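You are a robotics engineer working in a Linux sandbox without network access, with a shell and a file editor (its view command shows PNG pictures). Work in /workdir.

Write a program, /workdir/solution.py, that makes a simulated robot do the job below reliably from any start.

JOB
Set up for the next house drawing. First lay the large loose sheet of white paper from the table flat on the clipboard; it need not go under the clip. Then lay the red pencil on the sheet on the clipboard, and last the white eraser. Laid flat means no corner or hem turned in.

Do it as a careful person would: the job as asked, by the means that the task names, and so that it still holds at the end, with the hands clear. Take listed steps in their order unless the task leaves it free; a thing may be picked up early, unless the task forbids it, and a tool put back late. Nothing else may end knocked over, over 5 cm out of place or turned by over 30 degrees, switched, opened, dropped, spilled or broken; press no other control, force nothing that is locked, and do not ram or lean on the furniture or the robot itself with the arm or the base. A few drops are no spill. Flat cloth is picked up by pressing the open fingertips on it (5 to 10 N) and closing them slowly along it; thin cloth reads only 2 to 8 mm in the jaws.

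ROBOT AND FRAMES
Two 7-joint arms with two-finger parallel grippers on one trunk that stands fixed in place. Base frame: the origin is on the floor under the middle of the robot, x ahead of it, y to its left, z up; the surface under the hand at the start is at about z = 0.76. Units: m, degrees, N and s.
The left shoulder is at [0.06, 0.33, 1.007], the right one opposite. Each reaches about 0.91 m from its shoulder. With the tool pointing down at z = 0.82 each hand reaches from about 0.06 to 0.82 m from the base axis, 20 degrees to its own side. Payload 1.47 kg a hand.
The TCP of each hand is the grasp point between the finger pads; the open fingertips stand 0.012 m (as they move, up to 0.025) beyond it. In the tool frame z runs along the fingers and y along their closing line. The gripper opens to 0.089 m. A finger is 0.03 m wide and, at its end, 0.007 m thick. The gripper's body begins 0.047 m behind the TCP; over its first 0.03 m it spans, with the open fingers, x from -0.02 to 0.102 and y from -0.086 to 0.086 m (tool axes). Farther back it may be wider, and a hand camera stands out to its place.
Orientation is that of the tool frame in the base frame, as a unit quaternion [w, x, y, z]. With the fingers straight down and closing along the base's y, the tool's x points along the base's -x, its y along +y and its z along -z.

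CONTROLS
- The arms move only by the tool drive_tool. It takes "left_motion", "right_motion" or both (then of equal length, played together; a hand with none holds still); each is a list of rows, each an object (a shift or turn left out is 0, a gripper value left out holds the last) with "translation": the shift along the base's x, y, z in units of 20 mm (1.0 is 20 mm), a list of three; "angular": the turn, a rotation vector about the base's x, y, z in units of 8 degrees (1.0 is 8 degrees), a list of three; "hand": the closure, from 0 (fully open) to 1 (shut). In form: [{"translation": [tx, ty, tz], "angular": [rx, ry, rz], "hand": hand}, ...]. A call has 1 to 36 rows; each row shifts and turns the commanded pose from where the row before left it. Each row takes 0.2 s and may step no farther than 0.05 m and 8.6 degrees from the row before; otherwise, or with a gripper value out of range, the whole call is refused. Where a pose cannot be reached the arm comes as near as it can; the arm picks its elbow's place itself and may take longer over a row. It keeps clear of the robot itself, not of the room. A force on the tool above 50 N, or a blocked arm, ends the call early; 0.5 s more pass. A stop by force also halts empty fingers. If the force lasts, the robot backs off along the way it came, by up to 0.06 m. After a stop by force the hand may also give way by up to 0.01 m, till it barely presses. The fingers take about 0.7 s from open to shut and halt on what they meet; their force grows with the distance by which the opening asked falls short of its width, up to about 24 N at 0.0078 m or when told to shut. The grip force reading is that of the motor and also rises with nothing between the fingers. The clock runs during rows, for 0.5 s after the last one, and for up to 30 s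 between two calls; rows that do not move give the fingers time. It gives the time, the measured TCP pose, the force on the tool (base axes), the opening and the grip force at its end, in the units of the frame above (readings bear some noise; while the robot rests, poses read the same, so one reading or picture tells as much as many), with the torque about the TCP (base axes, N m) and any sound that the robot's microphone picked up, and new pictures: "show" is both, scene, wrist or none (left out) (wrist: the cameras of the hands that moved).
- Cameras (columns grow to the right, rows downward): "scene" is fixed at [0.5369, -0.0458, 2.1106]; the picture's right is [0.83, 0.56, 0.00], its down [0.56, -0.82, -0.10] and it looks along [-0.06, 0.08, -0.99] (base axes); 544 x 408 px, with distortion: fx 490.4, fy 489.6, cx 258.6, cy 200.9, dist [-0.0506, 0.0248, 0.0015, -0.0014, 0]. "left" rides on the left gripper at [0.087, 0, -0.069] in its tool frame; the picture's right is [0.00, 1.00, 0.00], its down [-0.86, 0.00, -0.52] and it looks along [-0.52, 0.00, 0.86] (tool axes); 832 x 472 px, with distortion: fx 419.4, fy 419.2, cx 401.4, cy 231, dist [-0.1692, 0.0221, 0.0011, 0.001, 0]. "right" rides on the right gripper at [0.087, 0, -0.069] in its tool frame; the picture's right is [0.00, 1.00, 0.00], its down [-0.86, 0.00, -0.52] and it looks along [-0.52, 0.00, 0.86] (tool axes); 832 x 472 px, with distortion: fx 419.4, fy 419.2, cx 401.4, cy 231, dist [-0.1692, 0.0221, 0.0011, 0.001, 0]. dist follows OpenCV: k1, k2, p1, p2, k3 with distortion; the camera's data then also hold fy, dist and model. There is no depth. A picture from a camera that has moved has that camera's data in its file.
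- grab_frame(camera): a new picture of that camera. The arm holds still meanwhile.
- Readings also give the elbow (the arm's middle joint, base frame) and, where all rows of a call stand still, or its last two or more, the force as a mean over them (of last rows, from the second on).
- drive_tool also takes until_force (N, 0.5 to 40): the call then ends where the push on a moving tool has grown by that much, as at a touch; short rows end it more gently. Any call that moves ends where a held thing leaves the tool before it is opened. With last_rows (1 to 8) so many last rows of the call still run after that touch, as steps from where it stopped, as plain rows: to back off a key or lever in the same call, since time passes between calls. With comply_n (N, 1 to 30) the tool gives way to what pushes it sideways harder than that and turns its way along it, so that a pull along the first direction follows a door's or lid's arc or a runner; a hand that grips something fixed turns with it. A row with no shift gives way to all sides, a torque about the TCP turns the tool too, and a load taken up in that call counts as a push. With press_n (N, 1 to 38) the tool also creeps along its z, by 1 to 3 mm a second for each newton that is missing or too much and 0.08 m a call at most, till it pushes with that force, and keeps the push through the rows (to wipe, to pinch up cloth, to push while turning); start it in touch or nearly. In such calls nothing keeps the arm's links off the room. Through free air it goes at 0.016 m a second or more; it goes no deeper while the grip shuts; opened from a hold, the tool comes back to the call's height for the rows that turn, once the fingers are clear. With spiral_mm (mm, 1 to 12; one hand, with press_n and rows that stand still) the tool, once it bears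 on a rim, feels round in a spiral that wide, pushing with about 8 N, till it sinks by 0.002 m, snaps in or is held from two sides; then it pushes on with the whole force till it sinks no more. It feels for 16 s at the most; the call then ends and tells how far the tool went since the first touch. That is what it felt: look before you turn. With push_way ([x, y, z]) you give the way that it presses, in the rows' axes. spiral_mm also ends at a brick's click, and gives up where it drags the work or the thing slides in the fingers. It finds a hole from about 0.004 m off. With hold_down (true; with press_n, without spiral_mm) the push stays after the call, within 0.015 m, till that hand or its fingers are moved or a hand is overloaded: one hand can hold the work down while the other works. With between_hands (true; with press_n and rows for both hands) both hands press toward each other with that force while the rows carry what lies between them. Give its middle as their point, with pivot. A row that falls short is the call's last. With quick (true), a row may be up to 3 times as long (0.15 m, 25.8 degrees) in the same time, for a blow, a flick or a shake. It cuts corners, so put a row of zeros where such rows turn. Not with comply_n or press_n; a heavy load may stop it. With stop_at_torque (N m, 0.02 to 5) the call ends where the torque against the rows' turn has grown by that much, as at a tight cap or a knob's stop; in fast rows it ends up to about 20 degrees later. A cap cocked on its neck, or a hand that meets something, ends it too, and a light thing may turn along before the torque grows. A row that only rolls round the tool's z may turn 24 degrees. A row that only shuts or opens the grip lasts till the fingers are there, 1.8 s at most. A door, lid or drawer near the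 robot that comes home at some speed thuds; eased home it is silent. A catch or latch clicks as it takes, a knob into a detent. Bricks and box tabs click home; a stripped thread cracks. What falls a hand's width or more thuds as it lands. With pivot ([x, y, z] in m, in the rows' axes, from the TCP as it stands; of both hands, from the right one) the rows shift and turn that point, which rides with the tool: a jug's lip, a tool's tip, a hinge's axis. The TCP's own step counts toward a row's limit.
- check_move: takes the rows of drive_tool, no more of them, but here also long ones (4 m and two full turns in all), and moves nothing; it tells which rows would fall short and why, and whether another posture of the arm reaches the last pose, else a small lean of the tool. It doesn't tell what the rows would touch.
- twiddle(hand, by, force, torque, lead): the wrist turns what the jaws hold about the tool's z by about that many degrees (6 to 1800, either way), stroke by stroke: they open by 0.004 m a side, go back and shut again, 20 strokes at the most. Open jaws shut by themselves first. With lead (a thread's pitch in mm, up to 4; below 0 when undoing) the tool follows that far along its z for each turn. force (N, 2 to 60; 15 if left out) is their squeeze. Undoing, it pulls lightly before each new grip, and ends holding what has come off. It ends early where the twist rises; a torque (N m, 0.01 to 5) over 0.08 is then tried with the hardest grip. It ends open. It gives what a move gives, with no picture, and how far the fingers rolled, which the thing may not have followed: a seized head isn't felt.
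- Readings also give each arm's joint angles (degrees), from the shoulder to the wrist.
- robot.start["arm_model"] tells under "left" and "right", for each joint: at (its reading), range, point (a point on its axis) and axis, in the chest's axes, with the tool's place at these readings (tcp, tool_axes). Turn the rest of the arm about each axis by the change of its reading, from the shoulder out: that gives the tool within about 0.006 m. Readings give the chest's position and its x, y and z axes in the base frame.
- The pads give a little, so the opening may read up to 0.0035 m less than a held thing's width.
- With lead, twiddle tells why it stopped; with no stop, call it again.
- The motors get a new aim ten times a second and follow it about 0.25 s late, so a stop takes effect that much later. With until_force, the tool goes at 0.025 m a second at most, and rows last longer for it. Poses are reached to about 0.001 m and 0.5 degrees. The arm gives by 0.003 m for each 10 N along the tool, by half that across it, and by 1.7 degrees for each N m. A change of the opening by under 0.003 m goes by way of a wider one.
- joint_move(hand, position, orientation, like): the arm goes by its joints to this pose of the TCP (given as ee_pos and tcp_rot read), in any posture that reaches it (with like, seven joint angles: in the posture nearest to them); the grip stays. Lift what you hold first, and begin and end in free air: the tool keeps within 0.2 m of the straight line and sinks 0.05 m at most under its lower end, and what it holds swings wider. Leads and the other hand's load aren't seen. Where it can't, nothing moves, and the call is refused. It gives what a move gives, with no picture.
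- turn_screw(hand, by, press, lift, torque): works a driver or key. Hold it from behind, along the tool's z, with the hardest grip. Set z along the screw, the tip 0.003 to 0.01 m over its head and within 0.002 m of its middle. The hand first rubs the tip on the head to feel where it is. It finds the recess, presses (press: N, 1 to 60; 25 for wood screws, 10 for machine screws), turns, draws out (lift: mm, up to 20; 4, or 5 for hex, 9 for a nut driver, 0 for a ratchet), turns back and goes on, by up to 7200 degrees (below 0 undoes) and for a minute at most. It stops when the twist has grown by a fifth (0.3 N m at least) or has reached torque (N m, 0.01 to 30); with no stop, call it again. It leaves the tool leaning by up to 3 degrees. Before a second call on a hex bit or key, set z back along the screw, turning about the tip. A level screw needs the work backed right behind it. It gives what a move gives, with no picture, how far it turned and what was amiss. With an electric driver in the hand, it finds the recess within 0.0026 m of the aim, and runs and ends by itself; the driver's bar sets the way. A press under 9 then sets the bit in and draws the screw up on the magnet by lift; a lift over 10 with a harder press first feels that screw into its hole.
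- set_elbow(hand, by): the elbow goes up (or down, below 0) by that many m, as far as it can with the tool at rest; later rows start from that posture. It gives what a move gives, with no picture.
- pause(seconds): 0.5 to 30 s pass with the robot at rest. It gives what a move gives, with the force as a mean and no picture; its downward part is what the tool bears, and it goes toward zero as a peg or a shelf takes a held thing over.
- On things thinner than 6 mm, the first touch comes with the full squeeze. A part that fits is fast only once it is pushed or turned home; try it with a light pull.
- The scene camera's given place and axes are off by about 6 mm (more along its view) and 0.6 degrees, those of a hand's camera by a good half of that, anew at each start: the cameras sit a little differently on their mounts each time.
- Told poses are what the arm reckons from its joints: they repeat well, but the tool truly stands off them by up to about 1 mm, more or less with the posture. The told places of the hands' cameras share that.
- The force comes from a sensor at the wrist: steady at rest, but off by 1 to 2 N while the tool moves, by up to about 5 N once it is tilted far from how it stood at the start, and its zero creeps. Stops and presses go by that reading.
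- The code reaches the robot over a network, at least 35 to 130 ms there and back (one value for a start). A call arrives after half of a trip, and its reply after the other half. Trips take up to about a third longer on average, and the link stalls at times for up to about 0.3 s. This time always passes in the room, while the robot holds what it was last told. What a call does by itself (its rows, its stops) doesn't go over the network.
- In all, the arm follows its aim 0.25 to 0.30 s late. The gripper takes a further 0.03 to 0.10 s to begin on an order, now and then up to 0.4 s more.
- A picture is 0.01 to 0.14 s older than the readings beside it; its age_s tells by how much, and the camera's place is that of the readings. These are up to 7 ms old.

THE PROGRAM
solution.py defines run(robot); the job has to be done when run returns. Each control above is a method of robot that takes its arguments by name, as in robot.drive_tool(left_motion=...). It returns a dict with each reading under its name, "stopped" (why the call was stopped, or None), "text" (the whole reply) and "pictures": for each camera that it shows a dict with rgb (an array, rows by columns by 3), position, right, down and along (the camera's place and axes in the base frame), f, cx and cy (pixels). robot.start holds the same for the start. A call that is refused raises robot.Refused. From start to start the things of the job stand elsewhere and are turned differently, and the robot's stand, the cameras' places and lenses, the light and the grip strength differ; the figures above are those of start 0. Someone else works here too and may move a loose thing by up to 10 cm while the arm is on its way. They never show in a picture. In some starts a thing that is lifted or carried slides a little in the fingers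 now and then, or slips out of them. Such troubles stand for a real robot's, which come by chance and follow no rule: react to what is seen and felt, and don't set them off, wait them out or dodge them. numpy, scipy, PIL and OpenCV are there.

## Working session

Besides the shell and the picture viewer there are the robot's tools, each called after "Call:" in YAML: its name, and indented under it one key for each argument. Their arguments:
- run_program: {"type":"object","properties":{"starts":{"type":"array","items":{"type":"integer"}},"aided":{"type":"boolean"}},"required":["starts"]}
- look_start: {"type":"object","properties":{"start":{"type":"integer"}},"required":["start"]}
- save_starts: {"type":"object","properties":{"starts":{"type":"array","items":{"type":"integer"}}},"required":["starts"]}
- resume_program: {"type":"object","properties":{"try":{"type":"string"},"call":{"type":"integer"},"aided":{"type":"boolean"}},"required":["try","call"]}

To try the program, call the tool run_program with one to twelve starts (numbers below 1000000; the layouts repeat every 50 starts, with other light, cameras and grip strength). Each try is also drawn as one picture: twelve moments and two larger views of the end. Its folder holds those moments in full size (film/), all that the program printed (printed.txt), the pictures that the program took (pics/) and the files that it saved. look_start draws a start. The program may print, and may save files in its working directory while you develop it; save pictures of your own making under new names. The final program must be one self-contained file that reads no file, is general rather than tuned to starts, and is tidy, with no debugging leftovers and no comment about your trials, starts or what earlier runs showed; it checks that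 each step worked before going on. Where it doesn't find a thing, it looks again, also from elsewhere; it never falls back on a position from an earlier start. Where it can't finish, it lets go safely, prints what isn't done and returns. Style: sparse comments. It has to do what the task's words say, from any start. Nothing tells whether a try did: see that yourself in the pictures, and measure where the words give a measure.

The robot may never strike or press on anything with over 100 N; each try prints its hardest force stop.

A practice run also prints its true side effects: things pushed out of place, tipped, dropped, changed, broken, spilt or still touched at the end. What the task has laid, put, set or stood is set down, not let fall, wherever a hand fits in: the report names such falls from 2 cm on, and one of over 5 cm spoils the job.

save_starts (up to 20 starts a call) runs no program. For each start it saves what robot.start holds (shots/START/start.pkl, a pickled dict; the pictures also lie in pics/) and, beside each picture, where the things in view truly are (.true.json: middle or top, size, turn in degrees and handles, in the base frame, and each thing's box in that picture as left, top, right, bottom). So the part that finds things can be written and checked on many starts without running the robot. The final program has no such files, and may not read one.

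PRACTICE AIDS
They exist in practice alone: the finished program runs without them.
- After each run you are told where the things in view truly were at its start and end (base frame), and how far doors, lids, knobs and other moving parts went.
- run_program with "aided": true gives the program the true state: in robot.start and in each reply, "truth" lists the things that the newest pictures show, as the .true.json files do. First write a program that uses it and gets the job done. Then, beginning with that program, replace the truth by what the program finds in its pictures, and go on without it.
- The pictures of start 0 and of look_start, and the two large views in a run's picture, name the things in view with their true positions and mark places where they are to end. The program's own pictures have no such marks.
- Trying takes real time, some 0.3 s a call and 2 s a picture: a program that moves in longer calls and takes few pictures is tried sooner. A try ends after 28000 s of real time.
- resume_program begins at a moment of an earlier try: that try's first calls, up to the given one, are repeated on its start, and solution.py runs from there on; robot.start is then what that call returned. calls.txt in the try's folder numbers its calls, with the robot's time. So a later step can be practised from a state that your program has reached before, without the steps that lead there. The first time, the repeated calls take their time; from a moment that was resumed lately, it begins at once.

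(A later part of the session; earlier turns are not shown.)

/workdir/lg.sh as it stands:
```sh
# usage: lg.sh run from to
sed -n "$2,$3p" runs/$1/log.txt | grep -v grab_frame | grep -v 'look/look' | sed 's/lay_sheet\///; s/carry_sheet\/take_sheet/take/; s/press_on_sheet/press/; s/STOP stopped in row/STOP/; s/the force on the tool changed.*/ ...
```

View /workdir/v/last.png

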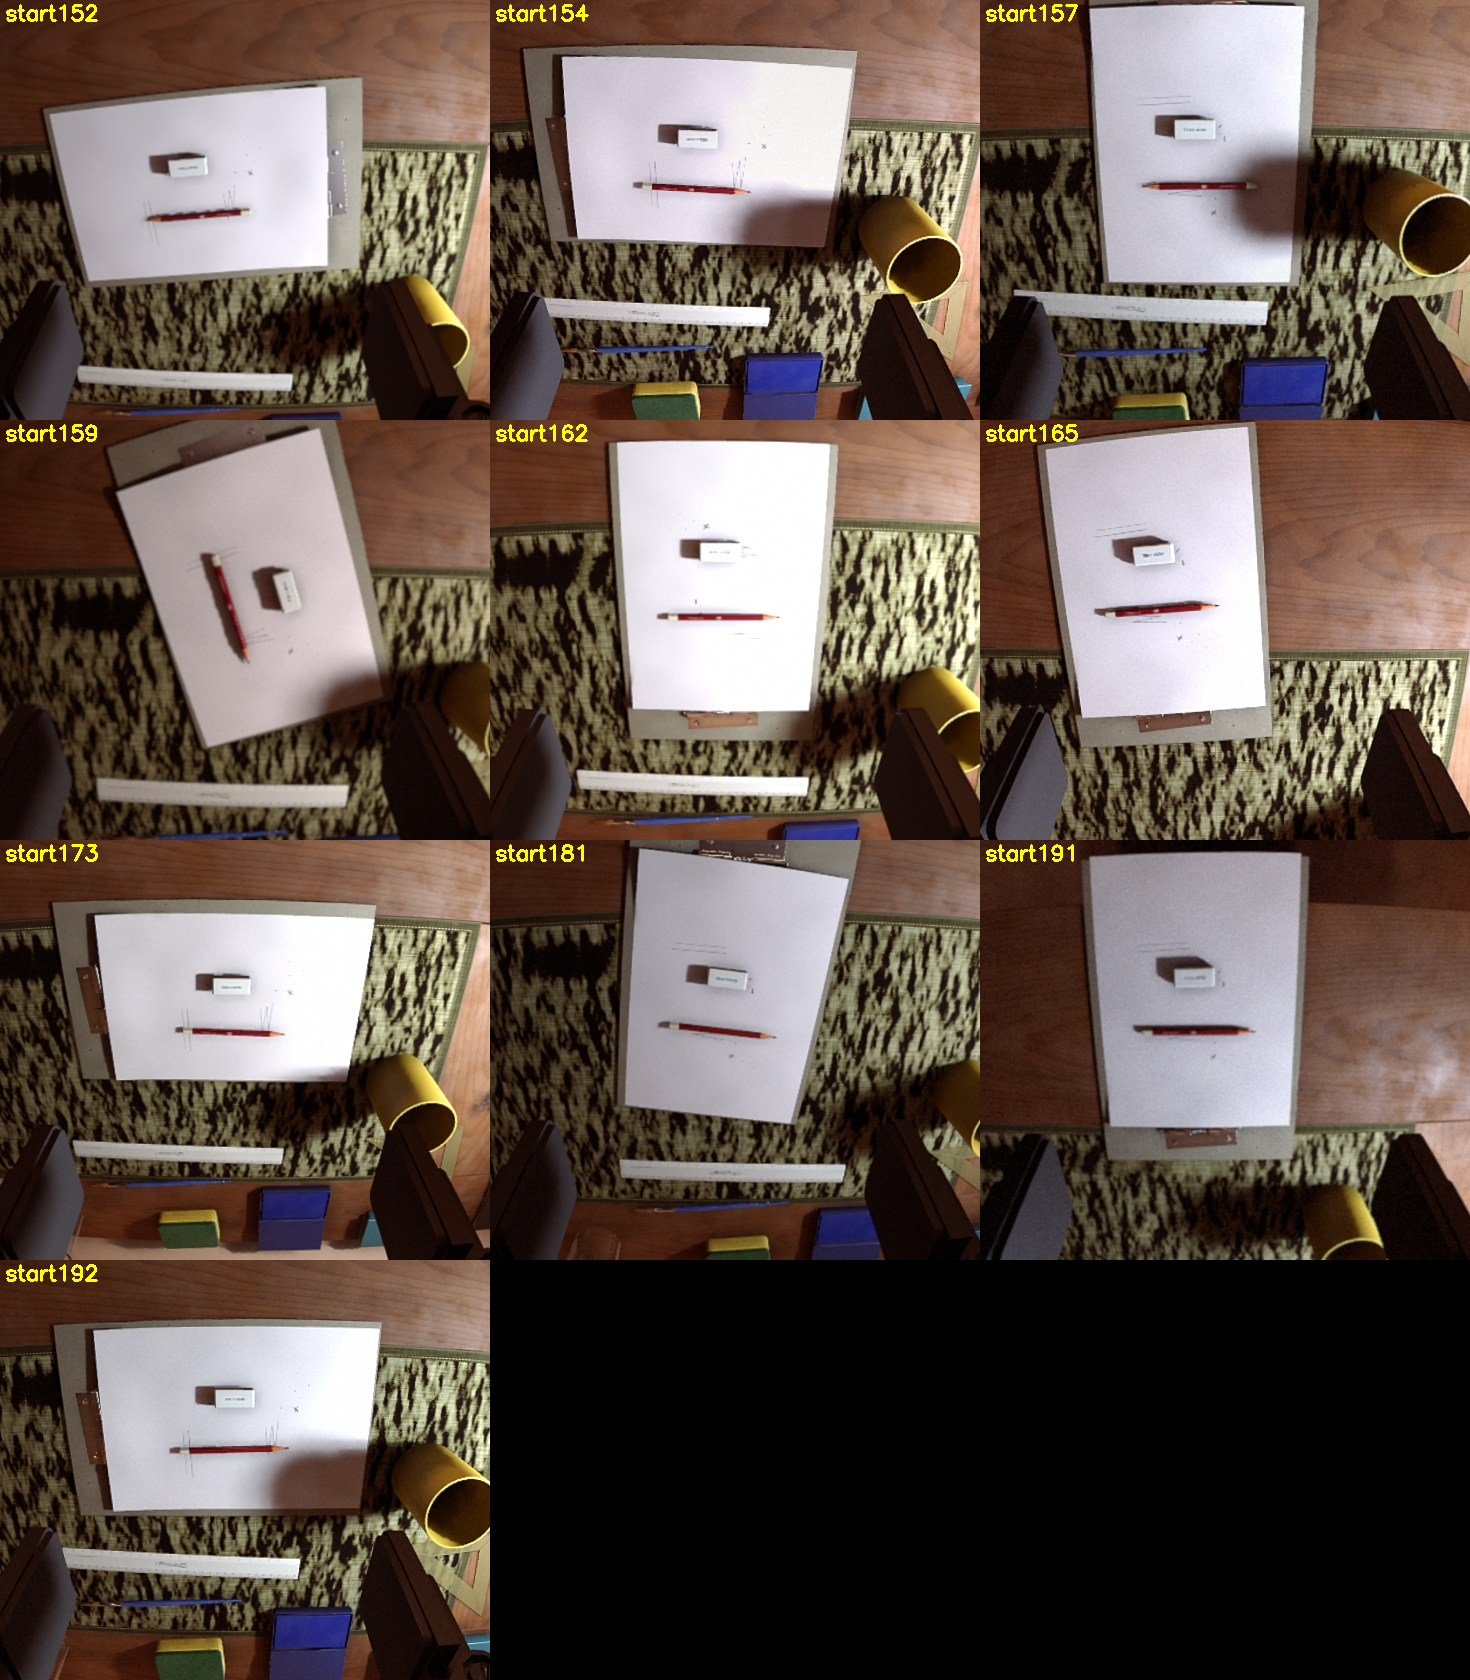

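```bash
cd /workdir && wc -l p_*.py && cat p_head.py && cat p_motion.py
```

```text
  102 p_head.py
  660 p_motion.py
  299 p_vision.py
 1061 total
"""Lay the sheet flat on the clipboard, then the red pencil and the eraser on it.

Pinching would crease the paper, so the right hand only bows it into a low arch,
and the left hand slips a finger under the arch and carries the sheet by its edge.
"""
from contextlib import suppress
from dataclasses import dataclass, replace
from functools import cached_property
from itertools import product

import cv2
import numpy as np
from scipy.ndimage import map_coordinates, maximum_filter, maximum_filter1d, uniform_filter
from scipy.spatial.transform import Rotation

DESK_Z = 0.76
SHEET_SIZE = (0.297, 0.210)
BOARD_SIZE = (0.348, 0.232)
BOARD_THICKNESS = 0.003
CLIP_SIZE, CLIP_FROM_MIDDLE = (0.05, 0.11), 0.131
PENCIL_SIZE = (0.122, 0.008)
ERASER_SIZE = (0.042, 0.020)
POT_RADIUS, POT_HEIGHT = 0.041, 0.10
LAMP_RADIUS = 0.07

LEFT_SHOULDER = np.array([0.06, 0.33])
POSTURE = [50, -20, -20, 120, -8, 80, -150]
FULL_GAP, EMPTY_GAP = 0.089, 0.0005
FINGER_WIDTH, FINGER_THICKNESS = 0.03, 0.007
FINGERTIP = 0.0255  # beyond the TCP, with the fingers nearly shut
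CAMERA_IN_TOOL = np.array([0.087, 0.0, -0.069])
CAMERA_PITCH = 31.0


class Unfinished(Exception):
    """A step of the job cannot be done."""


# ---------------------------------------------------------------- geometry

def heading(angle):
    return np.array([np.cos(np.radians(angle)), np.sin(np.radians(angle))])


def wrap(angle, period):
    return (angle + period / 2) % period - period / 2


def at_height(point, height):
    return np.array([point[0], point[1], DESK_Z + height])


@dataclass
class Shape:
    """A rectangle on the desk, grown all round by a radius."""
    centre: np.ndarray
    angle: float = 0.0
    size: tuple = (0.0, 0.0)
    radius: float = 0.0
    score: float = 0.0

    @property
    def axes(self):
        return np.array([heading(self.angle), heading(self.angle + 90)])

    def world(self, points):
        return self.centre + np.asarray(points) @ self.axes

    def local(self, points):
        return (np.asarray(points) - self.centre) @ self.axes.T

    def distance(self, points):
        beyond = np.abs(self.local(points)) - np.array(self.size) / 2
        outside = np.linalg.norm(np.maximum(beyond, 0), axis=-1)
        return outside + np.minimum(beyond.max(axis=-1), 0) - self.radius

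    def corners(self):
        return self.world(np.array([[1, 1], [-1, 1], [-1, -1], [1, -1]]) * self.size / 2)

    def outline(self):
        if self.radius:
            return self.centre + self.radius * heading(np.arange(0, 360, 10)).T
        ends = self.corners()
        return np.vstack([np.linspace(a, b, 20) for a, b in zip(ends, np.roll(ends, 1, 0))])

    def clearance(self, others):
        return min((min(self.distance(other.outline()).min(), other.distance(self.centre))
                    for other in others), default=1.0)

    def toward(self, goal, share):
        return replace(self, centre=self.centre + share * (goal.centre - self.centre),
                       angle=self.angle + share * (goal.angle - self.angle))


def misfit(shape, other):
    """Shift and turn between two places of a thing."""
    return np.linalg.norm(shape.centre - other.centre), abs(wrap(shape.angle - other.angle, 180))


WORK_AREA = Shape(np.array([0.5, 0.0]), 0.0, (0.76, 1.4))


# ---------------------------------------------------------------- arms

def tool_rotation(yaw, lean=(0.0, 0.0, 0.0)):
    """Fingers down, turned by yaw, then leant by a level rotation vector (degrees)."""
    return (Rotation.from_rotvec(lean, degrees=True)
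            * Rotation.from_euler("z", yaw, degrees=True) * Rotation.from_quat([0, 1, 0, 0]))


class Arm:
    def __init__(self, robot, side):
        self.robot, self.side, self.state = robot, side, robot.start
        self.sign = 1 if side == "left" else -1

    @property
    def position(self):
        return np.array(self.state[self.side + "_ee_pos"], float)

    @property
    def rotation(self):
        return Rotation.from_quat(np.roll(self.state[self.side + "_tcp_rot"], -1))

    @property
    def gap(self):
        return self.state[self.side + "_finger_gap"]

    @property
    def height(self):
        return self.position[2] - DESK_Z

    def attitude(self):
        """Yaw and lean, with the yaw counted the way that this wrist is free to turn."""
        _, _, z, w = (self.rotation * tool_rotation(0).inv()).as_quat()
        middle = 90 if self.sign > 0 else -140
        yaw = middle + wrap(2 * np.degrees(np.arctan2(z, w)) - middle, 360)
        return yaw, (self.rotation * tool_rotation(yaw).inv()).as_rotvec(degrees=True)

    def line(self, position, yaw=None, lean=None, step=0.04, turn=7.5, count=1):
        start, (yaw0, lean0) = self.position, self.attitude()
        shift = np.asarray(position) - start
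        roll = 0.0 if yaw is None else yaw - yaw0
        tip = np.zeros(3) if lean is None else np.asarray(lean) - lean0
        count = int(np.ceil(max(count, np.linalg.norm(shift) / step,
                                np.hypot(roll, np.linalg.norm(tip)) / turn)))
        return [(start + s * shift, tool_rotation(yaw0 + s * roll, lean0 + s * tip))
                for s in np.arange(1, count + 1) / count]

    def rows(self, poses):
        before = [(self.position, self.rotation)] + poses
        return [{"translation": ((p - p0) / 0.02).tolist(),
                 "angular": ((r * r0.inv()).as_rotvec(degrees=True) / 8).tolist()}
                for (p0, r0), (p, r) in zip(before, poses)]

    def follow(self, poses, gap=None, **options):
        """Run through the poses, easing the fingers to gap. False if it was stopped."""
        rows = self.rows(poses)
        if gap is not None:
            for row, width in zip(rows, np.linspace(self.gap, gap, len(rows) + 1)[1:]):
                row["hand"] = float(np.clip(1 - width / FULL_GAP, 0, 1))
        for first in range(0, len(rows), 36):
            motion = {self.side + "_motion": rows[first:first + 36]}
            self.state = self.robot.drive_tool(**motion, **options)
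            if self.state["stopped"]:
                return False
        return True

    def move(self, position, yaw=None, lean=None, gap=None, step=0.04, count=1, **options):
        return self.follow(self.line(position, yaw, lean, step, count=count), gap, **options)

    def rise(self, height, step=0.03):
        return self.height >= height - 0.005 or self.move(at_height(self.position, height), step=step)

    def reach(self, position, yaw, lean=(0.0, 0.0, 0.0), gap=None, step=0.04):
        """Move through free air and tell whether the tool got there."""
        for _ in range(2):
            if not self.move(position, yaw, lean, gap, step):
                return False
            twist = (self.rotation * tool_rotation(yaw, lean).inv()).magnitude()
            if np.linalg.norm(self.position - position) < 0.002 and twist < 0.03:
                return True
        return False

    def can_reach(self, poses):
        """Whether the arm could run through these (position, yaw, lean) one after another."""
        path = self.line(*poses[0], step=0.1, turn=30)
        path += [(position, tool_rotation(yaw, lean)) for position, yaw, lean in poses[1:]]
        reply = self.robot.check_move(**{self.side + "_motion": self.rows(path)})
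        return "fall short" not in reply["text"]

    def touch(self, depth, force=2.5):
        """Go down by this much at most and tell whether something was felt."""
        return not self.move(self.position - [0, 0, depth], step=0.004, until_force=force)

    def set_down(self, height):
        """Come down to this height and ease off; a touch felt well above it has to be firm."""
        for force, margin in ((1, 0.0035), (1, 0.0035), (1.5, 0.006), (2.5, 0.008), (4, 0.008)):
            if self.height > height + margin:
                lowest = at_height(self.position, max(height, self.height - 0.05))
                poses = self.line(lowest, step=0.0015) + [(lowest + [0, 0, 0.0015], self.rotation)]
                self.follow(poses, until_force=force, last_rows=1)

    def glide(self, shift, turn=0.0):
        """Slide and turn the fingertips, keeping them pressed down."""
        poses = self.line(self.position + np.append(shift, 0), self.attitude()[0] + turn,
                          step=0.01, turn=6, count=3)
        return self.follow(poses, press_n=4)

    def press(self, point, yaw, force=4, **options):
        """Set the open fingertips on a flat thing."""
        self.rise(0.15)
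        return (self.reach(at_height(point, 0.15), yaw, gap=FULL_GAP)
                and self.reach(at_height(point, 0.07), yaw)
                and not self.touch(0.04, 8) and self.touch(0.025)
                and self.move(self.position, count=2, press_n=force, **options))

    def view(self):
        return View(self.robot.grab_frame(camera=self.side)["pictures"][self.side])

    def hover(self, spot, height=0.44):
        """Aim the camera at a spot from above, well clear of the desk's things."""
        eye = at_height([np.clip(spot[0] - 0.08, 0.22, 0.40),
                         np.clip(spot[1], *((0.0, 0.28) if self.sign > 0 else (-0.46, -0.24)))],
                        height)
        ahead = np.degrees(np.arctan2(spot[0] - eye[0], height)) + 3
        lean = (0.0, np.clip(CAMERA_PITCH - ahead, -10, 25), 0.0)
        rotation = tool_rotation(0, lean)
        place = eye - rotation.apply(CAMERA_IN_TOOL)
        twist = (self.rotation * rotation.inv()).magnitude()
        if np.linalg.norm(place - self.position) > 0.03 or twist > 0.1 or self.gap < FULL_GAP - 0.005:
            self.rise(0.15)
            self.move(place, 0, lean, FULL_GAP)
        joints = self.state[self.side + "_joint angles"]
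        if joints[0] < -90 or joints[3] < 10 or joints[6] > 0:
            self.unwind()
            self.move(place, 0, lean, FULL_GAP)

    def unwind(self):
        """Take up the plain posture, far from anything that the arm might swing against."""
        place = at_height([0.3, 0.25 * self.sign - 0.07], 0.36)
        self.move(place)
        with suppress(self.robot.Refused):
            self.state = self.robot.joint_move(hand=self.side, position=place.tolist(),
                                               orientation=[0, 0, 1, 0], like=POSTURE)


# ---------------------------------------------------------------- the job

THINGS = ("sheet", "clipboard", "pencil", "eraser", "pot", "lamp")
SURVEY = [(0.60, -0.46), (0.48, -0.32), (0.30, 0.28), (0.60, 0.26), (0.46, 0.03)]

ARCH_FROM_EDGE, ARCH_HEIGHT = 0.10, 0.012
ARCH_SLACKS = (0.008, 0.0115, 0.015)  # the more slack, the likelier a dent
SCOOP_TILT, SCOOP_GAP = 50.0, 0.045
ENTRY_DEPTH, SCOOP_DEPTH = 0.011, 0.017  # pushed in too far, the stiff arch would kink
SCOOP_REACH = 0.75  # from the left shoulder; farther out the elbow would lock straight
DRAG_HEIGHT, RELEASE_HEIGHT = 0.045, 0.014
SHEET_TOLERANCES = ((0.008, 2), (0.012, 4), (0.022, 6))  # shift and turn, eased after each nudge
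HOLDS = {"pencil": [(offset, 0) for offset in np.linspace(-0.039, 0.039, 7)],
         "eraser": [(0, 0), (0, 90)]}  # shift along the thing and turn against it
TILTS = (0, -7, 7, -14, 14, -20, 20, -27, 27)
FINGER_ROOM, CARRY_HEIGHT = 0.013, 0.022


def clip_of(board):
    return Shape(board.world([-CLIP_FROM_MIDDLE, 0]), board.angle, CLIP_SIZE)


def sheet_goal(board, sheet):
    """The sheet squarely on the board, its foot just inside the end away from the clip.

    A sheet that already lies in front of the clip stays there, as it would not slide over it."""
    along = (BOARD_SIZE[0] - SHEET_SIZE[0]) / 2 - 0.004
    before_clip = (SHEET_SIZE[0] + CLIP_SIZE[0]) / 2 - CLIP_FROM_MIDDLE
    if board.distance(sheet.centre) < 0 and board.local(sheet.centre)[0] > before_clip - 0.003:
        along = before_clip + 0.002
    return replace(sheet, centre=board.world([along, 0]),
                   angle=sheet.angle + wrap(board.angle - sheet.angle, 180))


def left_quarter(sheet):
    """Which of the sheet's edges faces the left hand."""
    return round((110 - sheet.angle) / 90)


def edge_of(sheet, quarter, offset):
    """A place along one of the sheet's four edges, facing outward."""
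    turned = Shape(sheet.centre, sheet.angle + 90 * quarter)
    return replace(turned, centre=turned.world([SHEET_SIZE[quarter % 2] / 2, offset]))


def stretch(sheet, shifts=0.0):
    """How far the left hand has to reach for the sheet, were it shifted so."""
    edge = edge_of(sheet, left_quarter(sheet), 0)
    return np.linalg.norm(edge.centre + shifts - LEFT_SHOULDER, axis=-1)


def scoop_pose(edge, depth, height, gap=SCOOP_GAP):
    """The tilted hand with its lower fingertip depth under an edge and height over the desk."""
    yaw = edge.angle - 90
    lean = np.append(-SCOOP_TILT * heading(yaw), 0)
    rotation = tool_rotation(yaw, lean)
    pad = rotation.apply([0, gap / 2, FINGERTIP])
    lowest = rotation.apply([0, gap / 2 + FINGER_THICKNESS, FINGERTIP])
    return at_height(edge.world([-depth, 0]) - pad[:2], height - lowest[2]), yaw, lean


@dataclass
class Grasp:
    """Where the fingertips meet on the desk, and how the hand stands over them.

    It tilts only about its closing line, so that both fingers reach down to the desk."""
    point: np.ndarray
    yaw: float
    tilt: float = 0.0
    width: float = FULL_GAP

    @property
    def gap(self):
        return min(self.width + 2 * FINGER_ROOM, FULL_GAP)

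    @property
    def fingers(self):
        return Shape(self.point, self.yaw, (FINGER_WIDTH, self.gap + 2 * FINGER_THICKNESS))

    @property
    def wrist(self):
        return Shape(self.under(0.28), radius=0.065)

    @property
    def outline(self):
        """What the hand and its camera cover up to the pot's height."""
        return [Shape(self.under(0.09), self.yaw, (0.05, 0.125 + self.gap / 2)),
                Shape(self.under(0.09) - 0.055 * heading(self.yaw), self.yaw, (0.11, 0.05))]

    def under(self, length):
        """The point of the desk under the hand's axis, this far up from the fingertips."""
        return self.point + length * np.sin(np.radians(self.tilt)) * heading(self.yaw)

    def pose(self, height):
        """The hand with the lowest corner of its fingertips at this height."""
        cosine, sine = np.abs(heading(self.tilt))
        height += FINGERTIP * cosine + FINGER_WIDTH / 2 * sine
        lean = np.append(self.tilt * heading(self.yaw + 90), 0)
        return at_height(self.under(FINGERTIP), height), self.yaw, lean

    def resembles(self, other):
        return abs(self.yaw - other.yaw) < 10 and misfit(self.wrist, other.wrist)[0] < 0.02


class Job:
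    def __init__(self, robot):
        self.left, self.right = Arm(robot, "left"), Arm(robot, "right")
        self.seen = {}
        self.carried, self.laid = set(), set()
        self.missed = []
        self.clutter = np.empty((0, 2))
        self.sheet_home = None

    # ------------------------------------------------------------ looking
< truncated lines 366-481 >
            tips = Grasp(sheet.world(spot), yaw).fingers
            hand = Grasp(goal.world(spot), yaw).outline
            inside = -max(place.distance(tips.corners()).max() for place in (sheet, board))
            room = min(tips.clearance(low), inside)
            return (np.linalg.norm(spot) + 1e-4 * abs(yaw - 30) + 20 * max(0.015 - room, 0)
                    + 20 * max(0.025 - min(part.clearance(tall) for part in hand), 0))

        yaws = wrap(sheet.angle + np.array([0, 90]) - 55, 180) + 55
        spot, yaw = min((((along, across), yaw) for along in np.arange(-0.1, 0.11, 0.025)
                         for across in np.arange(-0.06, 0.07, 0.03) for yaw in yaws), key=cost)
        if self.left.press(sheet.world(spot), yaw):
            self.left.glide(goal.world(spot) - sheet.world(spot), goal.angle - sheet.angle)
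            self.seen["sheet"] = goal
        self.left.rise(0.15)

    def choose_hold(self, sheet, goal, quarter):
        """Where along that edge to slip under the sheet and to grip it, and where to let it go."""
        half = SHEET_SIZE[1 - quarter % 2] / 2
        offsets = np.linspace(-1, 1, 13) * min(half - 0.035, 0.09)

        def hand_cost(hold, release):
            edges = [edge_of(sheet.toward(release, share), quarter, hold) for share in (0, 0.7, 1)]
            hands = [Shape(edge.world([0.1, 0.025]), edge.angle, (0.22, 0.165)) for edge in edges]
            room = min(hand.clearance(self.known("pot", "lamp")) for hand in hands)
            return 0.1 * abs(hold) + 0.3 * misfit(release, goal)[0] + max(0.015 - room, 0)

        def finger_cost(entry, hold):
            edge = edge_of(sheet, quarter, (entry + hold) / 2)
            finger = Shape(edge.world([0.02, 0]), edge.angle, (0.06, FINGER_WIDTH + abs(hold - entry)))
            # Bowed close to one of its sides, the paper would dent.
            return (0.02 * abs(hold - entry) + 0.3 * max(abs(entry) + 0.105 - half, 0)
                    + max(0.01 - finger.clearance(self.known("pencil", "eraser")), 0))

        aside = heading(edge_of(goal, quarter, 0).angle + 90)
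        releases = [replace(goal, centre=goal.centre + shift * aside) for shift in (0, 0.015, 0.03)]
        plans = [(min(offsets, key=lambda entry: finger_cost(entry, hold)), hold,
                  min(releases, key=lambda release: hand_cost(hold, release))) for hold in offsets]
        return min(plans, key=lambda plan: finger_cost(*plan[:2]) + hand_cost(*plan[1:]))

    def bow_sheet(self, edge):
        """Close the right hand on the sheet until its edge is seen to stand clear of the desk."""
        right, view = self.right, self.left.view()
        flat, start = view.edge_offset(edge), right.gap
        slope = (view.eye[2] - DESK_Z) / edge.local(view.eye[:2])[0]
        for slack in ARCH_SLACKS:
            right.move(right.position, gap=start - slack, count=3, press_n=4, hold_down=True)
            if slope * (flat - self.left.view().edge_offset(edge)) > ARCH_HEIGHT:
                return True
        return False

    def take_sheet(self, sheet, edge, hold, trust):
        """Bow the sheet with the right hand and take its raised edge with the left."""
        left, right = self.left, self.right
        middle = edge.world([-ARCH_FROM_EDGE, 0])
        self.watch(edge.world([-0.1, 0]))
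        camera_away = edge.angle - 360
        if not (right.press(middle, camera_away) and (self.sheet_is_at(sheet) or trust)):
            return False
        under = (self.bow_sheet(edge)
                 and left.move(*scoop_pose(edge, -0.03, 0.12), gap=SCOOP_GAP)
                 and left.reach(*scoop_pose(edge, -0.016, 0.007), step=0.02)
                 and left.reach(*scoop_pose(edge, -0.004, 0.002), step=0.006)
                 and left.reach(*scoop_pose(edge, ENTRY_DEPTH, 0.002), step=0.004))
        right.move(right.position, gap=FULL_GAP, count=4, press_n=4, hold_down=True)
        if under:
            left.move(*scoop_pose(hold, SCOOP_DEPTH, 0.003), step=0.008, count=2)
            left.move(*scoop_pose(hold, SCOOP_DEPTH, 0.01, 0), gap=0, count=8)
        right.move(at_height(edge.world([-ARCH_FROM_EDGE - 0.03, 0]), 0.2))
        return under and left.gap > EMPTY_GAP

    def carry_sheet(self, sheet, goal, trust):
        left = self.left
        quarter = left_quarter(sheet)
        entry, hold, goal = self.choose_hold(sheet, goal, quarter)

        def pose(place, height):
            return scoop_pose(edge_of(place, quarter, hold), SCOOP_DEPTH, height, 0)

        held = self.take_sheet(sheet, edge_of(sheet, quarter, entry),
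                               edge_of(sheet, quarter, hold), trust)
        place = sheet
        if held:
            self.carried.add("sheet")
            self.park_right()
            distance = max(np.linalg.norm(pose(goal, 0)[0] - pose(sheet, 0)[0]), 0.04)
            # It comes down over the last stretch, so that its tail is never pushed back.
            nearly = sheet.toward(goal, 1 - 0.04 / distance)
            arrived = (left.move(*pose(sheet, DRAG_HEIGHT), step=0.015)
                       and left.move(*pose(nearly, DRAG_HEIGHT), step=0.02)
                       and left.move(*pose(goal, RELEASE_HEIGHT), step=0.012))
            gone = np.linalg.norm((left.position - pose(sheet, 0)[0])[:2])
            place = goal if arrived else sheet.toward(goal, min(gone / distance, 1))
            if not arrived and left.gap > EMPTY_GAP:
                left.move(*pose(place, RELEASE_HEIGHT), step=0.012)
        self.seen["sheet"] = place
        if left.height < 0.1:
            opening = left.rotation.apply([0, (left.gap - 0.02) / 2, 0])
            left.move(left.position + opening, gap=0.02, count=4)
            away = np.append(0.03 * heading(place.angle + 90 * quarter), 0.004)
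            left.move(left.position + away, step=0.008)
        left.rise(0.16)
        self.right.rise(0.2)
        return held

    def lay_sheet(self):
        """Bring the sheet onto the clipboard, or make sure that it still lies there."""
        settled = int("sheet" in self.carried)
        nudges, failures, readied = 0, 0, False
        self.laid.discard("sheet")
        for _ in range(12):
            board, sheet = self.locate("clipboard"), self.locate("sheet")
            if self.sheet_home is None:
                self.sheet_home = sheet.centre
            goal = sheet_goal(board, sheet)
            shift, turn = misfit(sheet, goal)
            most_shift, most_turn = SHEET_TOLERANCES[min(settled + nudges, 2)]
            if shift < most_shift and turn < most_turn:
                self.laid.add("sheet")
                return
            loaded = settled and sheet.clearance(self.known("pencil", "eraser")) < 0
            if board.distance(sheet.centre) < 0 and turn < 25 and nudges < 4:
                self.nudge_sheet(sheet, goal)
                nudges += 1
            elif loaded:
                break
            elif (turn > 22 or board.clearance([sheet]) < (0.016 if readied else 0.026)
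                  or stretch(sheet) > SCOOP_REACH + (0.05 if readied else 0.02)):
                readied = self.ready_sheet(sheet, goal, failures > 1)
                failures = 0 if readied else failures + 1
            else:
                failures = 0 if self.carry_sheet(sheet, goal, failures > 1) else failures + 1
                nudges = 0
        raise Unfinished("the sheet does not lie square on the clipboard")

    # ------------------------------------------------------------ pencil and eraser

    def choose_grasp(self, name, item):
        """The grasp in reach that keeps the hand clearest of what stands and lies around."""
        tall, lamps = self.known("pot", "lamp"), self.known("lamp")
        low = [shape for shape in self.known("clipboard", "pencil", "eraser")
               if shape is not item and shape.distance(item.centre) > 0]
        options = []
        for (offset, turn), tilt, half in product(HOLDS[name], TILTS, (-180, 0, 180)):
            yaw = wrap(item.angle + turn - 70, 180) + 70 + half
            grasp = Grasp(item.world([offset, 0]), yaw, tilt, item.size[0 if turn else 1])
            lowest = grasp.point + np.sign(tilt) * FINGER_WIDTH / 2 * heading(yaw)
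            if -70 < yaw < 215 and np.linalg.norm(lowest - item.centre) < 0.042:
                lacking = [0.02 - part.clearance(tall) for part in grasp.outline]
                lacking += [0.003 - grasp.fingers.clearance(low + tall),
                            0.005 - grasp.wrist.clearance(lamps),
                            0.065 - grasp.wrist.distance(LEFT_SHOULDER) / 2]
                cost = (0.2 * abs(offset) + 1e-4 * (abs(yaw - 70) + turn + 7 * abs(tilt))
                        + 2 * np.maximum(lacking, 0).sum()
                        + 0.012 * sum(map(grasp.resembles, self.missed)))
                options.append((cost, grasp))
        refused = []
        for _, grasp in sorted(options, key=lambda option: option[0]):
            if not any(map(grasp.resembles, refused)):
                if self.left.can_reach([grasp.pose(height) for height in (0.115, 0.05, -0.005)]):
                    return grasp
                refused.append(grasp)
        raise Unfinished(f"the {name} is out of reach")

    def aim(self, name, trust):
        """Bring the open hand over a thing and look again from there; gives the grasp, or None."""
        for attempt in range(3):
            item = self.seen[name]
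            grasp = self.choose_grasp(name, item)
            self.left.reach(*grasp.pose(0.115), gap=FULL_GAP)
            close = self.find(self.left.view(), name)
            if not close:
                return grasp if trust and not attempt else None
            self.seen[name] = close
            if np.all(np.less(misfit(item, close), (0.02, 12))):
                turn = wrap(close.angle - item.angle, 180)
                point = Shape(close.centre, item.angle + turn).world(item.local(grasp.point))
                return replace(grasp, point=point, yaw=grasp.yaw + turn)
            self.left.rise(0.18)
        return None

    def pick(self, grasp):
        """Close the fingers just over the desk and tell whether they hold the thing."""
        arm = self.left
        floor = grasp.pose(0)[0][2]
        if (arm.move(*grasp.pose(0.095), gap=grasp.gap, count=3) and arm.reach(*grasp.pose(0.06))
                and not arm.touch(arm.position[2] - floor - 0.016, 8)
                and arm.touch(0.026) and arm.position[2] < floor + 0.005):
            on_paper = self.seen["sheet"].distance(grasp.point) < 0.03
            arm.move(arm.position + [0, 0, 0.0023 if on_paper else 0.0013])
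            arm.move(arm.position, gap=0, count=2)
            if 0.45 * grasp.width < arm.gap < grasp.width + 0.004:
                return True
            arm.move(arm.position, gap=max(grasp.gap, arm.gap + 0.01), count=3)
        self.missed.append(grasp)
        arm.rise(0.14)
        return False

    def item_spot(self, name):
        """Where on the sheet a thing goes, and the hand's yaw there."""
        sheet = self.seen["sheet"]
        yaw = wrap(sheet.angle - 55, 90) + 55
        others = self.known("eraser" if name == "pencil" else "pencil")
        side = -1 if name == "pencil" else 1
        spots = Shape(sheet.centre, yaw).world([[0, 0.03 * side], [0, -0.03 * side], [0.05, 0.05],
                                                [-0.05, -0.05], [0.05, -0.05], [-0.05, 0.05]])
        room = [min(Shape(spot, yaw, (0.05, 0.055)).clearance(others), 0.02) for spot in spots]
        return spots[np.argmax(room)], yaw

    def carry_item(self, name, grasp):
        """Carry the held thing low over the desk, round the pot, and set it down."""
        arm, item = self.left, self.seen[name]
        spot, yaw = self.item_spot(name)
        offset = Shape(grasp.point, grasp.yaw).local(item.centre)
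        route = [grasp, replace(grasp, point=Shape(spot, yaw).world(-offset), yaw=yaw)]
        for pot in self.known("pot"):
            points, yaws = np.linspace(grasp.point, route[-1].point, 12), np.linspace(grasp.yaw, yaw, 12)
            path = [replace(grasp, point=point, yaw=angle) for point, angle in zip(points, yaws)]
            room = [pot.clearance(step.outline + [Shape(step.point, step.yaw, item.size)])
                    for step in path]
            if min(room) < min(0.025, room[0] - 0.003):
                front = min(pot.centre[0] - POT_RADIUS - 0.14, grasp.point[0])
                route[1:1] = [replace(grasp, point=np.array([front, grasp.point[1]])),
                              replace(grasp, point=np.array([front, spot[1]]), yaw=yaw)]
        held, level = arm.gap, arm.height + 0.002
        if self.seen["clipboard"].distance(grasp.point) > 0:
            level += BOARD_THICKNESS
        self.carried.add(name)
        for step in route:
            if not arm.move(*step.pose(CARRY_HEIGHT), step=0.025) or arm.gap < held / 2:
                break
        if arm.gap > EMPTY_GAP:
            arm.set_down(level)  # pressing on it would make the sheet creep
        arm.move(arm.position, gap=held + 0.016, count=5)
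        self.seen[name] = replace(item, centre=arm.position[:2])
        arm.move(at_height(arm.position, 0.08), step=0.015)
        arm.rise(0.15)

    def lies_on_sheet(self, name):
        self.laid.discard(name)
        if self.seen["sheet"].distance(self.locate(name).corners()).max() < -0.008:
            self.laid.add(name)
        return name in self.laid

    def lay_item(self, name):
        failures = 0
        for _ in range(8):
            if self.lies_on_sheet(name):
                return
            grasp = self.aim(name, failures > 0)
            failures += 1
            if grasp and self.pick(grasp):
                failures = 0
                self.carry_item(name, grasp)
                self.locate(name)
                self.lay_sheet()
        raise Unfinished(f"the {name} does not lie on the sheet")

    # ------------------------------------------------------------ all of it

    def run(self):
        self.survey()
        self.lay_sheet()
        for _ in range(3):
            self.lay_item("pencil")
            self.lay_item("eraser")
            if self.lies_on_sheet("pencil"):
                return
        raise Unfinished("the pencil does not stay on the sheet")

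    def let_go(self):
        for arm in (self.left, self.right):
            if arm.height < 0.1 and arm.gap < 0.03:
                arm.touch(max(arm.height - FINGERTIP, 0) + 0.003)
                arm.move(arm.position, gap=arm.gap + 0.02, count=5)
            arm.rise(0.2)


def run(robot):
    job = Job(robot)
    try:
        job.run()
    except (Unfinished, robot.Refused) as trouble:
        left_over = [name for name in ("sheet", "pencil", "eraser") if name not in job.laid]
        print(f"Not laid: {', '.join(left_over)} ({trouble})")
        with suppress(robot.Refused):
            job.let_go()
```

```bash
cd /workdir && sh lg.sh 047_start159 35 100 220
```

```text
30 65.9 ready_sheet/rise r p[0.436, -0.284, 0.909] F[0.1, -0.3, 0.0] g0.0887 ez1.27 j7 -76.4 J[72, -29, -61, 139]   
31 67.5 locate/look/hover l p[0.437, 0.0481, 1.109] F[-0.3, -0.7, 0.2] g0.0887 ez1.25 j7 -125.5 J[157, -32, -100, 75]   
   ?  clipboard [0.456 0.049] 15.8 s0.89 err [-4. -3.] -0.2
33 72.6 locate/look/hover r p[0.4185, -0.2854, 1.1082] F[0.2, 0.1, -0.2] g0.0887 ez1.26 j7 -144.1 J[99, -36, -66, 97]   
   ?  sheet [ 0.433 -0.284] 15.8 s1.00 err [-2.  3.] -0.2
35 74.6 take/watch/hover l p[0.4145, 0.021, 1.1066] F[0.0, -0.4, -0.5] g0.0887 ez1.25 j7 -121.3 J[160, -32, -99, 76]   
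36 82.0 take/press/reach r p[0.4319, -0.2787, 0.9109] F[-0.1, -0.1, 0.0] g0.0887 ez1.30 j7 89.6 J[38, -16, -29, 141]   
37 83.3 take/press/reach r p[0.4325, -0.2793, 0.8293] F[-0.1, 0.1, -0.1] g0.0887 ez1.30 j7 85.3 J[38, -4, -31, 146]   
38 86.1 take/press/touch r p[0.4321, -0.2793, 0.7902] F[0.2, -0.2, 0.2] g0.0887 ez1.30 j7 80.3 J[38, 2, -30, 148]   
39 88.1 take/press/touch r p[0.4328, -0.279, 0.7735] F[0.4, 0.1, 0.4] g0.0887 ez1.29 j7 77.3 J[38, 6, -29, 148] STOP 7 (right: force
40 89.1 take/press r p[0.4326, -0.2789, 0.7734] F[0.5, -0.6, 4.6] g0.0887 ez1.29 j7 77.2 J[38, 6, -29, 148]   
   ?  sheet_is_at True
   ?  edge_offset -0.0060 slope 2.10
43 90.9 take/bow_sheet r p[0.4335, -0.2787, 0.7763] F[-0.9, 0.8, 8.2] g0.0811 ez1.29 j7 77.3 J[38, 5, -29, 148]   
   ?  edge_offset -0.0140 slope 2.10
45 93.5 take l p[0.3947, -0.1499, 0.9201] F[0.1, -0.3, 0.2] g0.0445 ez1.26 j7 -106.2 J[168, -26, -118, 136]   
      >> sheet [0.435, -0.286, 0.763]  0.778 1.0
46 96.1 take/reach l p[0.3983, -0.1593, 0.8162] F[-0.1, -0.3, 0.1] g0.0445 ez1.15 j7 -175.1 J[175, -56, -111, 129]  SHORT 
47 97.0 take/reach l p[0.399, -0.1604, 0.8129] F[-0.2, -0.9, 0.4] g0.0445 ez1.15 j7 -175.1 J[175, -57, -111, 129]  SHORT 
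48 98.4 take r p[0.432, -0.2787, 0.7733] F[-0.3, -0.1, 3.7] g0.0887 ez1.29 j7 77.0 J[38, 6, -29, 148]   
49 100.1 take r p[0.44, -0.3091, 0.9586] F[0.1, -0.1, 0.5] g0.0887 ez1.30 j7 85.7 J[33, -18, -27, 135]   
50 101.5 carry_sheet l p[0.3968, -0.152, 0.8036] F[0.1, -0.8, 0.1] g0.0203 ez1.15 j7 -169.3 J[175, -56, -114, 131]   
51 103.0 carry_sheet l p[0.3887, -0.1233, 0.8079] F[-0.3, -0.7, 0.2] g0.0203 ez1.17 j7 -160.8 J[170, -52, -115, 138]   
52 104.4 carry_sheet/rise l p[0.3885, -0.1233, 0.9197] F[-0.4, -0.5, 0.2] g0.0203 ez1.26 j7 -151.1 J[156, -30, -98, 140]   
53 106.7 locate/look/hover l p[0.4382, 0.048, 1.1075] F[-0.7, -0.5, 0.2] g0.0887 ez1.26 j7 -161.9 J[80, 25, -67, 74]   
   ?  clipboard [0.457 0.049] 15.7 s0.89 err [-3. -3.] -0.3
55 116.3 locate/look/hover r p[0.4161, -0.2851, 1.1077] F[0.2, -0.5, 0.0] g0.0887 ez1.26 j7 -146.7 J[96, -33, -66, 98]   
   ?  sheet [ 0.433 -0.284] 15.8 s1.00 err [-2.  2.] -0.2
57 118.5 take/watch/hover l p[0.4136, 0.0213, 1.108] F[-0.5, -0.7, -0.1] g0.0887 ez1.27 j7 -157.5 J[85, 23, -67, 75]   
58 126.2 take/press/reach r p[0.4337, -0.2775, 0.9115] F[0.1, 0.1, 0.2] g0.0887 ez1.30 j7 89.1 J[36, -15, -27, 140]   
59 127.0 take/press/reach r p[0.4323, -0.2797, 0.9105] F[0.4, 0.1, 0.1] g0.0887 ez1.30 j7 88.7 J[36, -15, -27, 141]   
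60 128.3 take/press/reach r p[0.4322, -0.2791, 0.83] F[0.1, 0.1, 0.3] g0.0887 ez1.30 j7 85.0 J[36, -4, -28, 147]   
61 131.1 take/press/touch r p[0.4314, -0.2794, 0.7903] F[-0.1, -0.1, 0.3] g0.0887 ez1.30 j7 80.5 J[36, 2, -28, 148]   
62 133.1 take/press/touch r p[0.4323, -0.2791, 0.7736] F[-0.1, 0.1, 1.0] g0.0887 ez1.29 j7 77.7 J[36, 6, -27, 148] STOP 7 (right: force
63 134.1 take/press r p[0.4325, -0.279, 0.7735] F[-1.4, -0.7, 6.0] g0.0887 ez1.29 j7 77.5 J[36, 6, -27, 148]   
   ?  sheet_is_at True
   ?  edge_offset -0.0060 slope 2.08
66 135.8 take/bow_sheet r p[0.433, -0.2788, 0.7763] F[-0.3, 1.1, 5.2] g0.0811 ez1.29 j7 78.1 J[36, 5, -27, 148]   
   ?  edge_offset -0.0140 slope 2.08
68 138.5 take l p[0.3949, -0.1488, 0.9195] F[-0.1, -0.5, -0.1] g0.0452 ez1.25 j7 -152.8 J[165, -30, -105, 135]   
69 140.3 take/reach l p[0.3988, -0.1608, 0.816] F[-0.2, -0.5, 0.2] g0.0452 ez1.15 j7 -175.6 J[175, -56, -111, 129]  SHORT 
70 141.3 take/reach l p[0.3989, -0.16, 0.8059] F[-0.3, -0.6, 0.0] g0.0452 ez1.14 j7 -175.4 J[175, -59, -111, 129]   
71 143.2 take r p[0.4314, -0.2789, 0.774] F[-0.2, 0.2, 0.0] g0.0887 ez1.29 j7 77.8 J[36, 5, -27, 148]   
72 144.8 take r p[0.4409, -0.3083, 0.9585] F[-0.1, 0.3, -0.1] g0.0887 ez1.30 j7 85.2 J[31, -18, -25, 135]   
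73 146.3 carry_sheet l p[0.3968, -0.1528, 0.7964] F[-0.4, -0.3, 0.1] g0.0203 ez1.14 j7 -169.7 J[175, -58, -114, 131]   
74 147.7 carry_sheet l p[0.3888, -0.1239, 0.8] F[-0.6, -0.7, 0.0] g0.0203 ez1.16 j7 -160.9 J[170, -54, -116, 138]   
75 149.2 carry_sheet/rise l p[0.3889, -0.1235, 0.9202] F[-0.1, -0.7, 0.0] g0.0203 ez1.25 j7 -150.4 J[156, -30, -98, 140]   
76 151.5 locate/look/hover l p[0.4383, 0.0483, 1.1081] F[-1.1, -0.7, 0.3] g0.0887 ez1.26 j7 -161.6 J[79, 24, -66, 74]   
   ?  clipboard [0.457 0.049] 15.8 s0.89 err [-3. -3.] -0.2
78 161.0 locate/look/hover r p[0.4138, -0.284, 1.1087] F[0.0, -0.1, -0.3] g0.0887 ez1.28 j7 -150.8 J[91, -28, -65, 99]   
   ?  sheet [ 0.434 -0.283] 15.7 s1.00 err [-2.  3.] -0.1
80 162.9 take/watch/hover l p[0.4146, 0.0231, 1.1076] F[-0.3, -0.3, -0.1] g0.0887 ez1.27 j7 -156.7 J[84, 22, -66, 76]   
81 170.6 take/press/reach r p[0.4308, -0.2769, 0.9088] F[0.3, 0.0, -0.1] g0.0887 ez1.30 j7 89.1 J[34, -15, -25, 141]   
82 171.5 take/press/reach r p[0.4331, -0.2778, 0.9103] F[0.0, 0.0, -0.2] g0.0887 ez1.30 j7 88.8 J[34, -15, -25, 141]   
```

```bash
cd /workdir && sed -n 258,385p p_motion.py
```

```text
    # ------------------------------------------------------------ looking

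    def look(self, spot, height=0.44):
        arm = self.right if spot[1] < -0.15 else self.left
        if arm is self.left and self.right.position[1] > -0.23:
            self.park_right()
        arm.hover(spot, height)
        return arm.view()

    def park_right(self):
        self.right.rise(0.15)
        self.right.move(at_height([0.38, min(self.right.position[1], -0.32)], 0.3), 0)

    def watch(self, spot):
        """Put the left hand where it sees a spot from the side and leaves room for the right."""
        self.left.hover([spot[0], max(spot[1] + 0.3, 0)])

    def find(self, view, name):
        if name == "clipboard" and name in self.seen:
            before = self.seen[name]
            board = view.clipboard_near(before)
            unmoved = board and np.all(np.less(misfit(board, before), (0.008, 2)))
            # It was measured best while it was still bare.
            return before if unmoved and "sheet" in self.carried else board
        if name == "eraser":
            return view.eraser or view.eraser_on(view.sheet or self.seen["sheet"],
                                                 clip_of(self.seen["clipboard"]), self.known(name))
        return getattr(view, name)

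    def survey(self):
        views = [self.look(spot, 0.47) for spot in SURVEY]
        for name in THINGS:
            found = [(shape.score - 0.3 * np.linalg.norm(shape.centre - view.middle), shape)
                     for view in views if (shape := getattr(view, name))]
            if found:
                self.seen[name] = max(found, key=lambda entry: entry[0])[1]
        self.clutter = np.vstack([view.clutter for view in views[:2]])
        for shape in self.known(*THINGS):
            self.clutter = self.clutter[shape.distance(self.clutter) > 0.012]

    def locate(self, name):
        """Look for a thing where it was last seen, then all over the desk."""
        places = [((x, y), 0.45) for x in (0.42, 0.58, 0.28)
                  for y in ((-0.32, 0.0, 0.28) if name == "sheet" else (0.28, 0.0, -0.32))]
        if name in self.seen:
            last = self.seen[name].centre
            places = [(last, 0.44), (last + [-0.08, -0.1], 0.36)] + places
        for spot, height in places:
            shape = self.find(self.look(spot, height), name)
            if shape and np.linalg.norm(shape.centre - spot) > 0.06:
                shape = self.find(self.look(shape.centre), name) or shape
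            if shape:
                self.seen[name] = shape
                return shape
        raise Unfinished(f"the {name} was not found")

    def known(self, *names):
        return [self.seen[name] for name in names if name in self.seen]

    def sheet_is_at(self, place):
        """Whether the left hand's camera sees the sheet there, past the right hand."""
        shape, seen, _ = self.left.view().fit_edges(place, 0.002, 0.07, slack=0.022)
        shift, turn = misfit(shape, place)
        return both_ways(seen) > 0.2 and shift < 0.024 and turn < 5

    # ------------------------------------------------------------ the sheet

    def plan_turn(self, sheet, goal):
        """A pivot near the sheet's first place and a turn about it that sweeps nothing away."""
        board = self.seen["clipboard"].outline()
        things = np.vstack([self.clutter, board]
                           + [shape.outline() for shape in self.known("pencil", "eraser", "pot")])
        steps = np.arange(-0.1, 0.101, 0.01)
        shifts = np.stack(np.meshgrid(steps, steps), -1).reshape(-1, 1, 2)
        turn = goal.angle - sheet.angle
        plans = []
        for angle in (turn, turn - np.copysign(180, turn)):
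            if abs(angle) < 115:
                sweep = [Shape(self.sheet_home, sheet.angle + part, SHEET_SIZE)
                         for part in np.linspace(0, angle, 20)]
                room = np.min([place.distance(things - shifts).min(1) for place in sweep], 0)
                margin = sweep[-1].distance(board - shifts).min(1)
                cost = (np.linalg.norm(shifts[:, 0], axis=1) + 1e-4 * abs(angle)
                        + 5 * np.maximum(0.015 - room, 0) + 3 * np.maximum(0.035 - margin, 0)
                        + 3 * np.maximum(stretch(sweep[-1], shifts[:, 0]) - SCOOP_REACH, 0))
                plans.append((cost.min(), self.sheet_home + shifts[cost.argmin(), 0], angle))
        return min(plans, key=lambda plan: plan[0])[1:]

    def ready_sheet(self, sheet, goal, trust):
        """Slide the sheet clear of the clipboard and into reach, and turn it square to the board."""
        left, right, board = self.left, self.right, self.seen["clipboard"]
        pivot, turn = self.plan_turn(sheet, goal)
        if "sheet" not in self.carried and board.clearance([sheet]) < 0.004:
            # The sheet's end may lie under the clipboard, which must not come along.
            left.press(board.centre + [0, 0.05], 90 if abs(board.axes[0, 1]) > 0.7 else 20,
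                       force=3, hold_down=True)
        else:
            self.watch(sheet.centre)
        off_board = np.clip(0.06 - board.distance(sheet.centre), 0, 0.06)
        slid = (right.press(sheet.centre - [0, off_board], min(0.0, -turn))
                and right.glide(pivot - sheet.centre))
        left.rise(0.15)
        if slid:
            self.seen["sheet"] = sheet = replace(sheet, centre=pivot)
            self.watch(pivot)
            slid = self.sheet_is_at(sheet) or trust
        slid = slid and right.glide(np.zeros(2), turn)
        right.rise(0.15)
        return slid

    def nudge_sheet(self, sheet, goal):
        """Slide the sheet home with the fingertips, set beside whatever lies on it."""
        board = self.seen["clipboard"]
        low, tall = self.known("pencil", "eraser") + [clip_of(board)], self.known("pot")

        def cost(option):
            spot, yaw = option
            tips = Grasp(sheet.world(spot), yaw).fingers
            hand = Grasp(goal.world(spot), yaw).outline
            inside = -max(place.distance(tips.corners()).max() for place in (sheet, board))
            room = min(tips.clearance(low), inside)
            return (np.linalg.norm(spot) + 1e-4 * abs(yaw - 30) + 20 * max(0.015 - room, 0)
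                    + 20 * max(0.025 - min(part.clearance(tall) for part in hand), 0))

        yaws = wrap(sheet.angle + np.array([0, 90]) - 55, 180) + 55
        spot, yaw = min((((along, across), yaw) for along in np.arange(-0.1, 0.11, 0.025)
                         for across in np.arange(-0.06, 0.07, 0.03) for yaw in yaws), key=cost)
        if self.left.press(sheet.world(spot), yaw):
```

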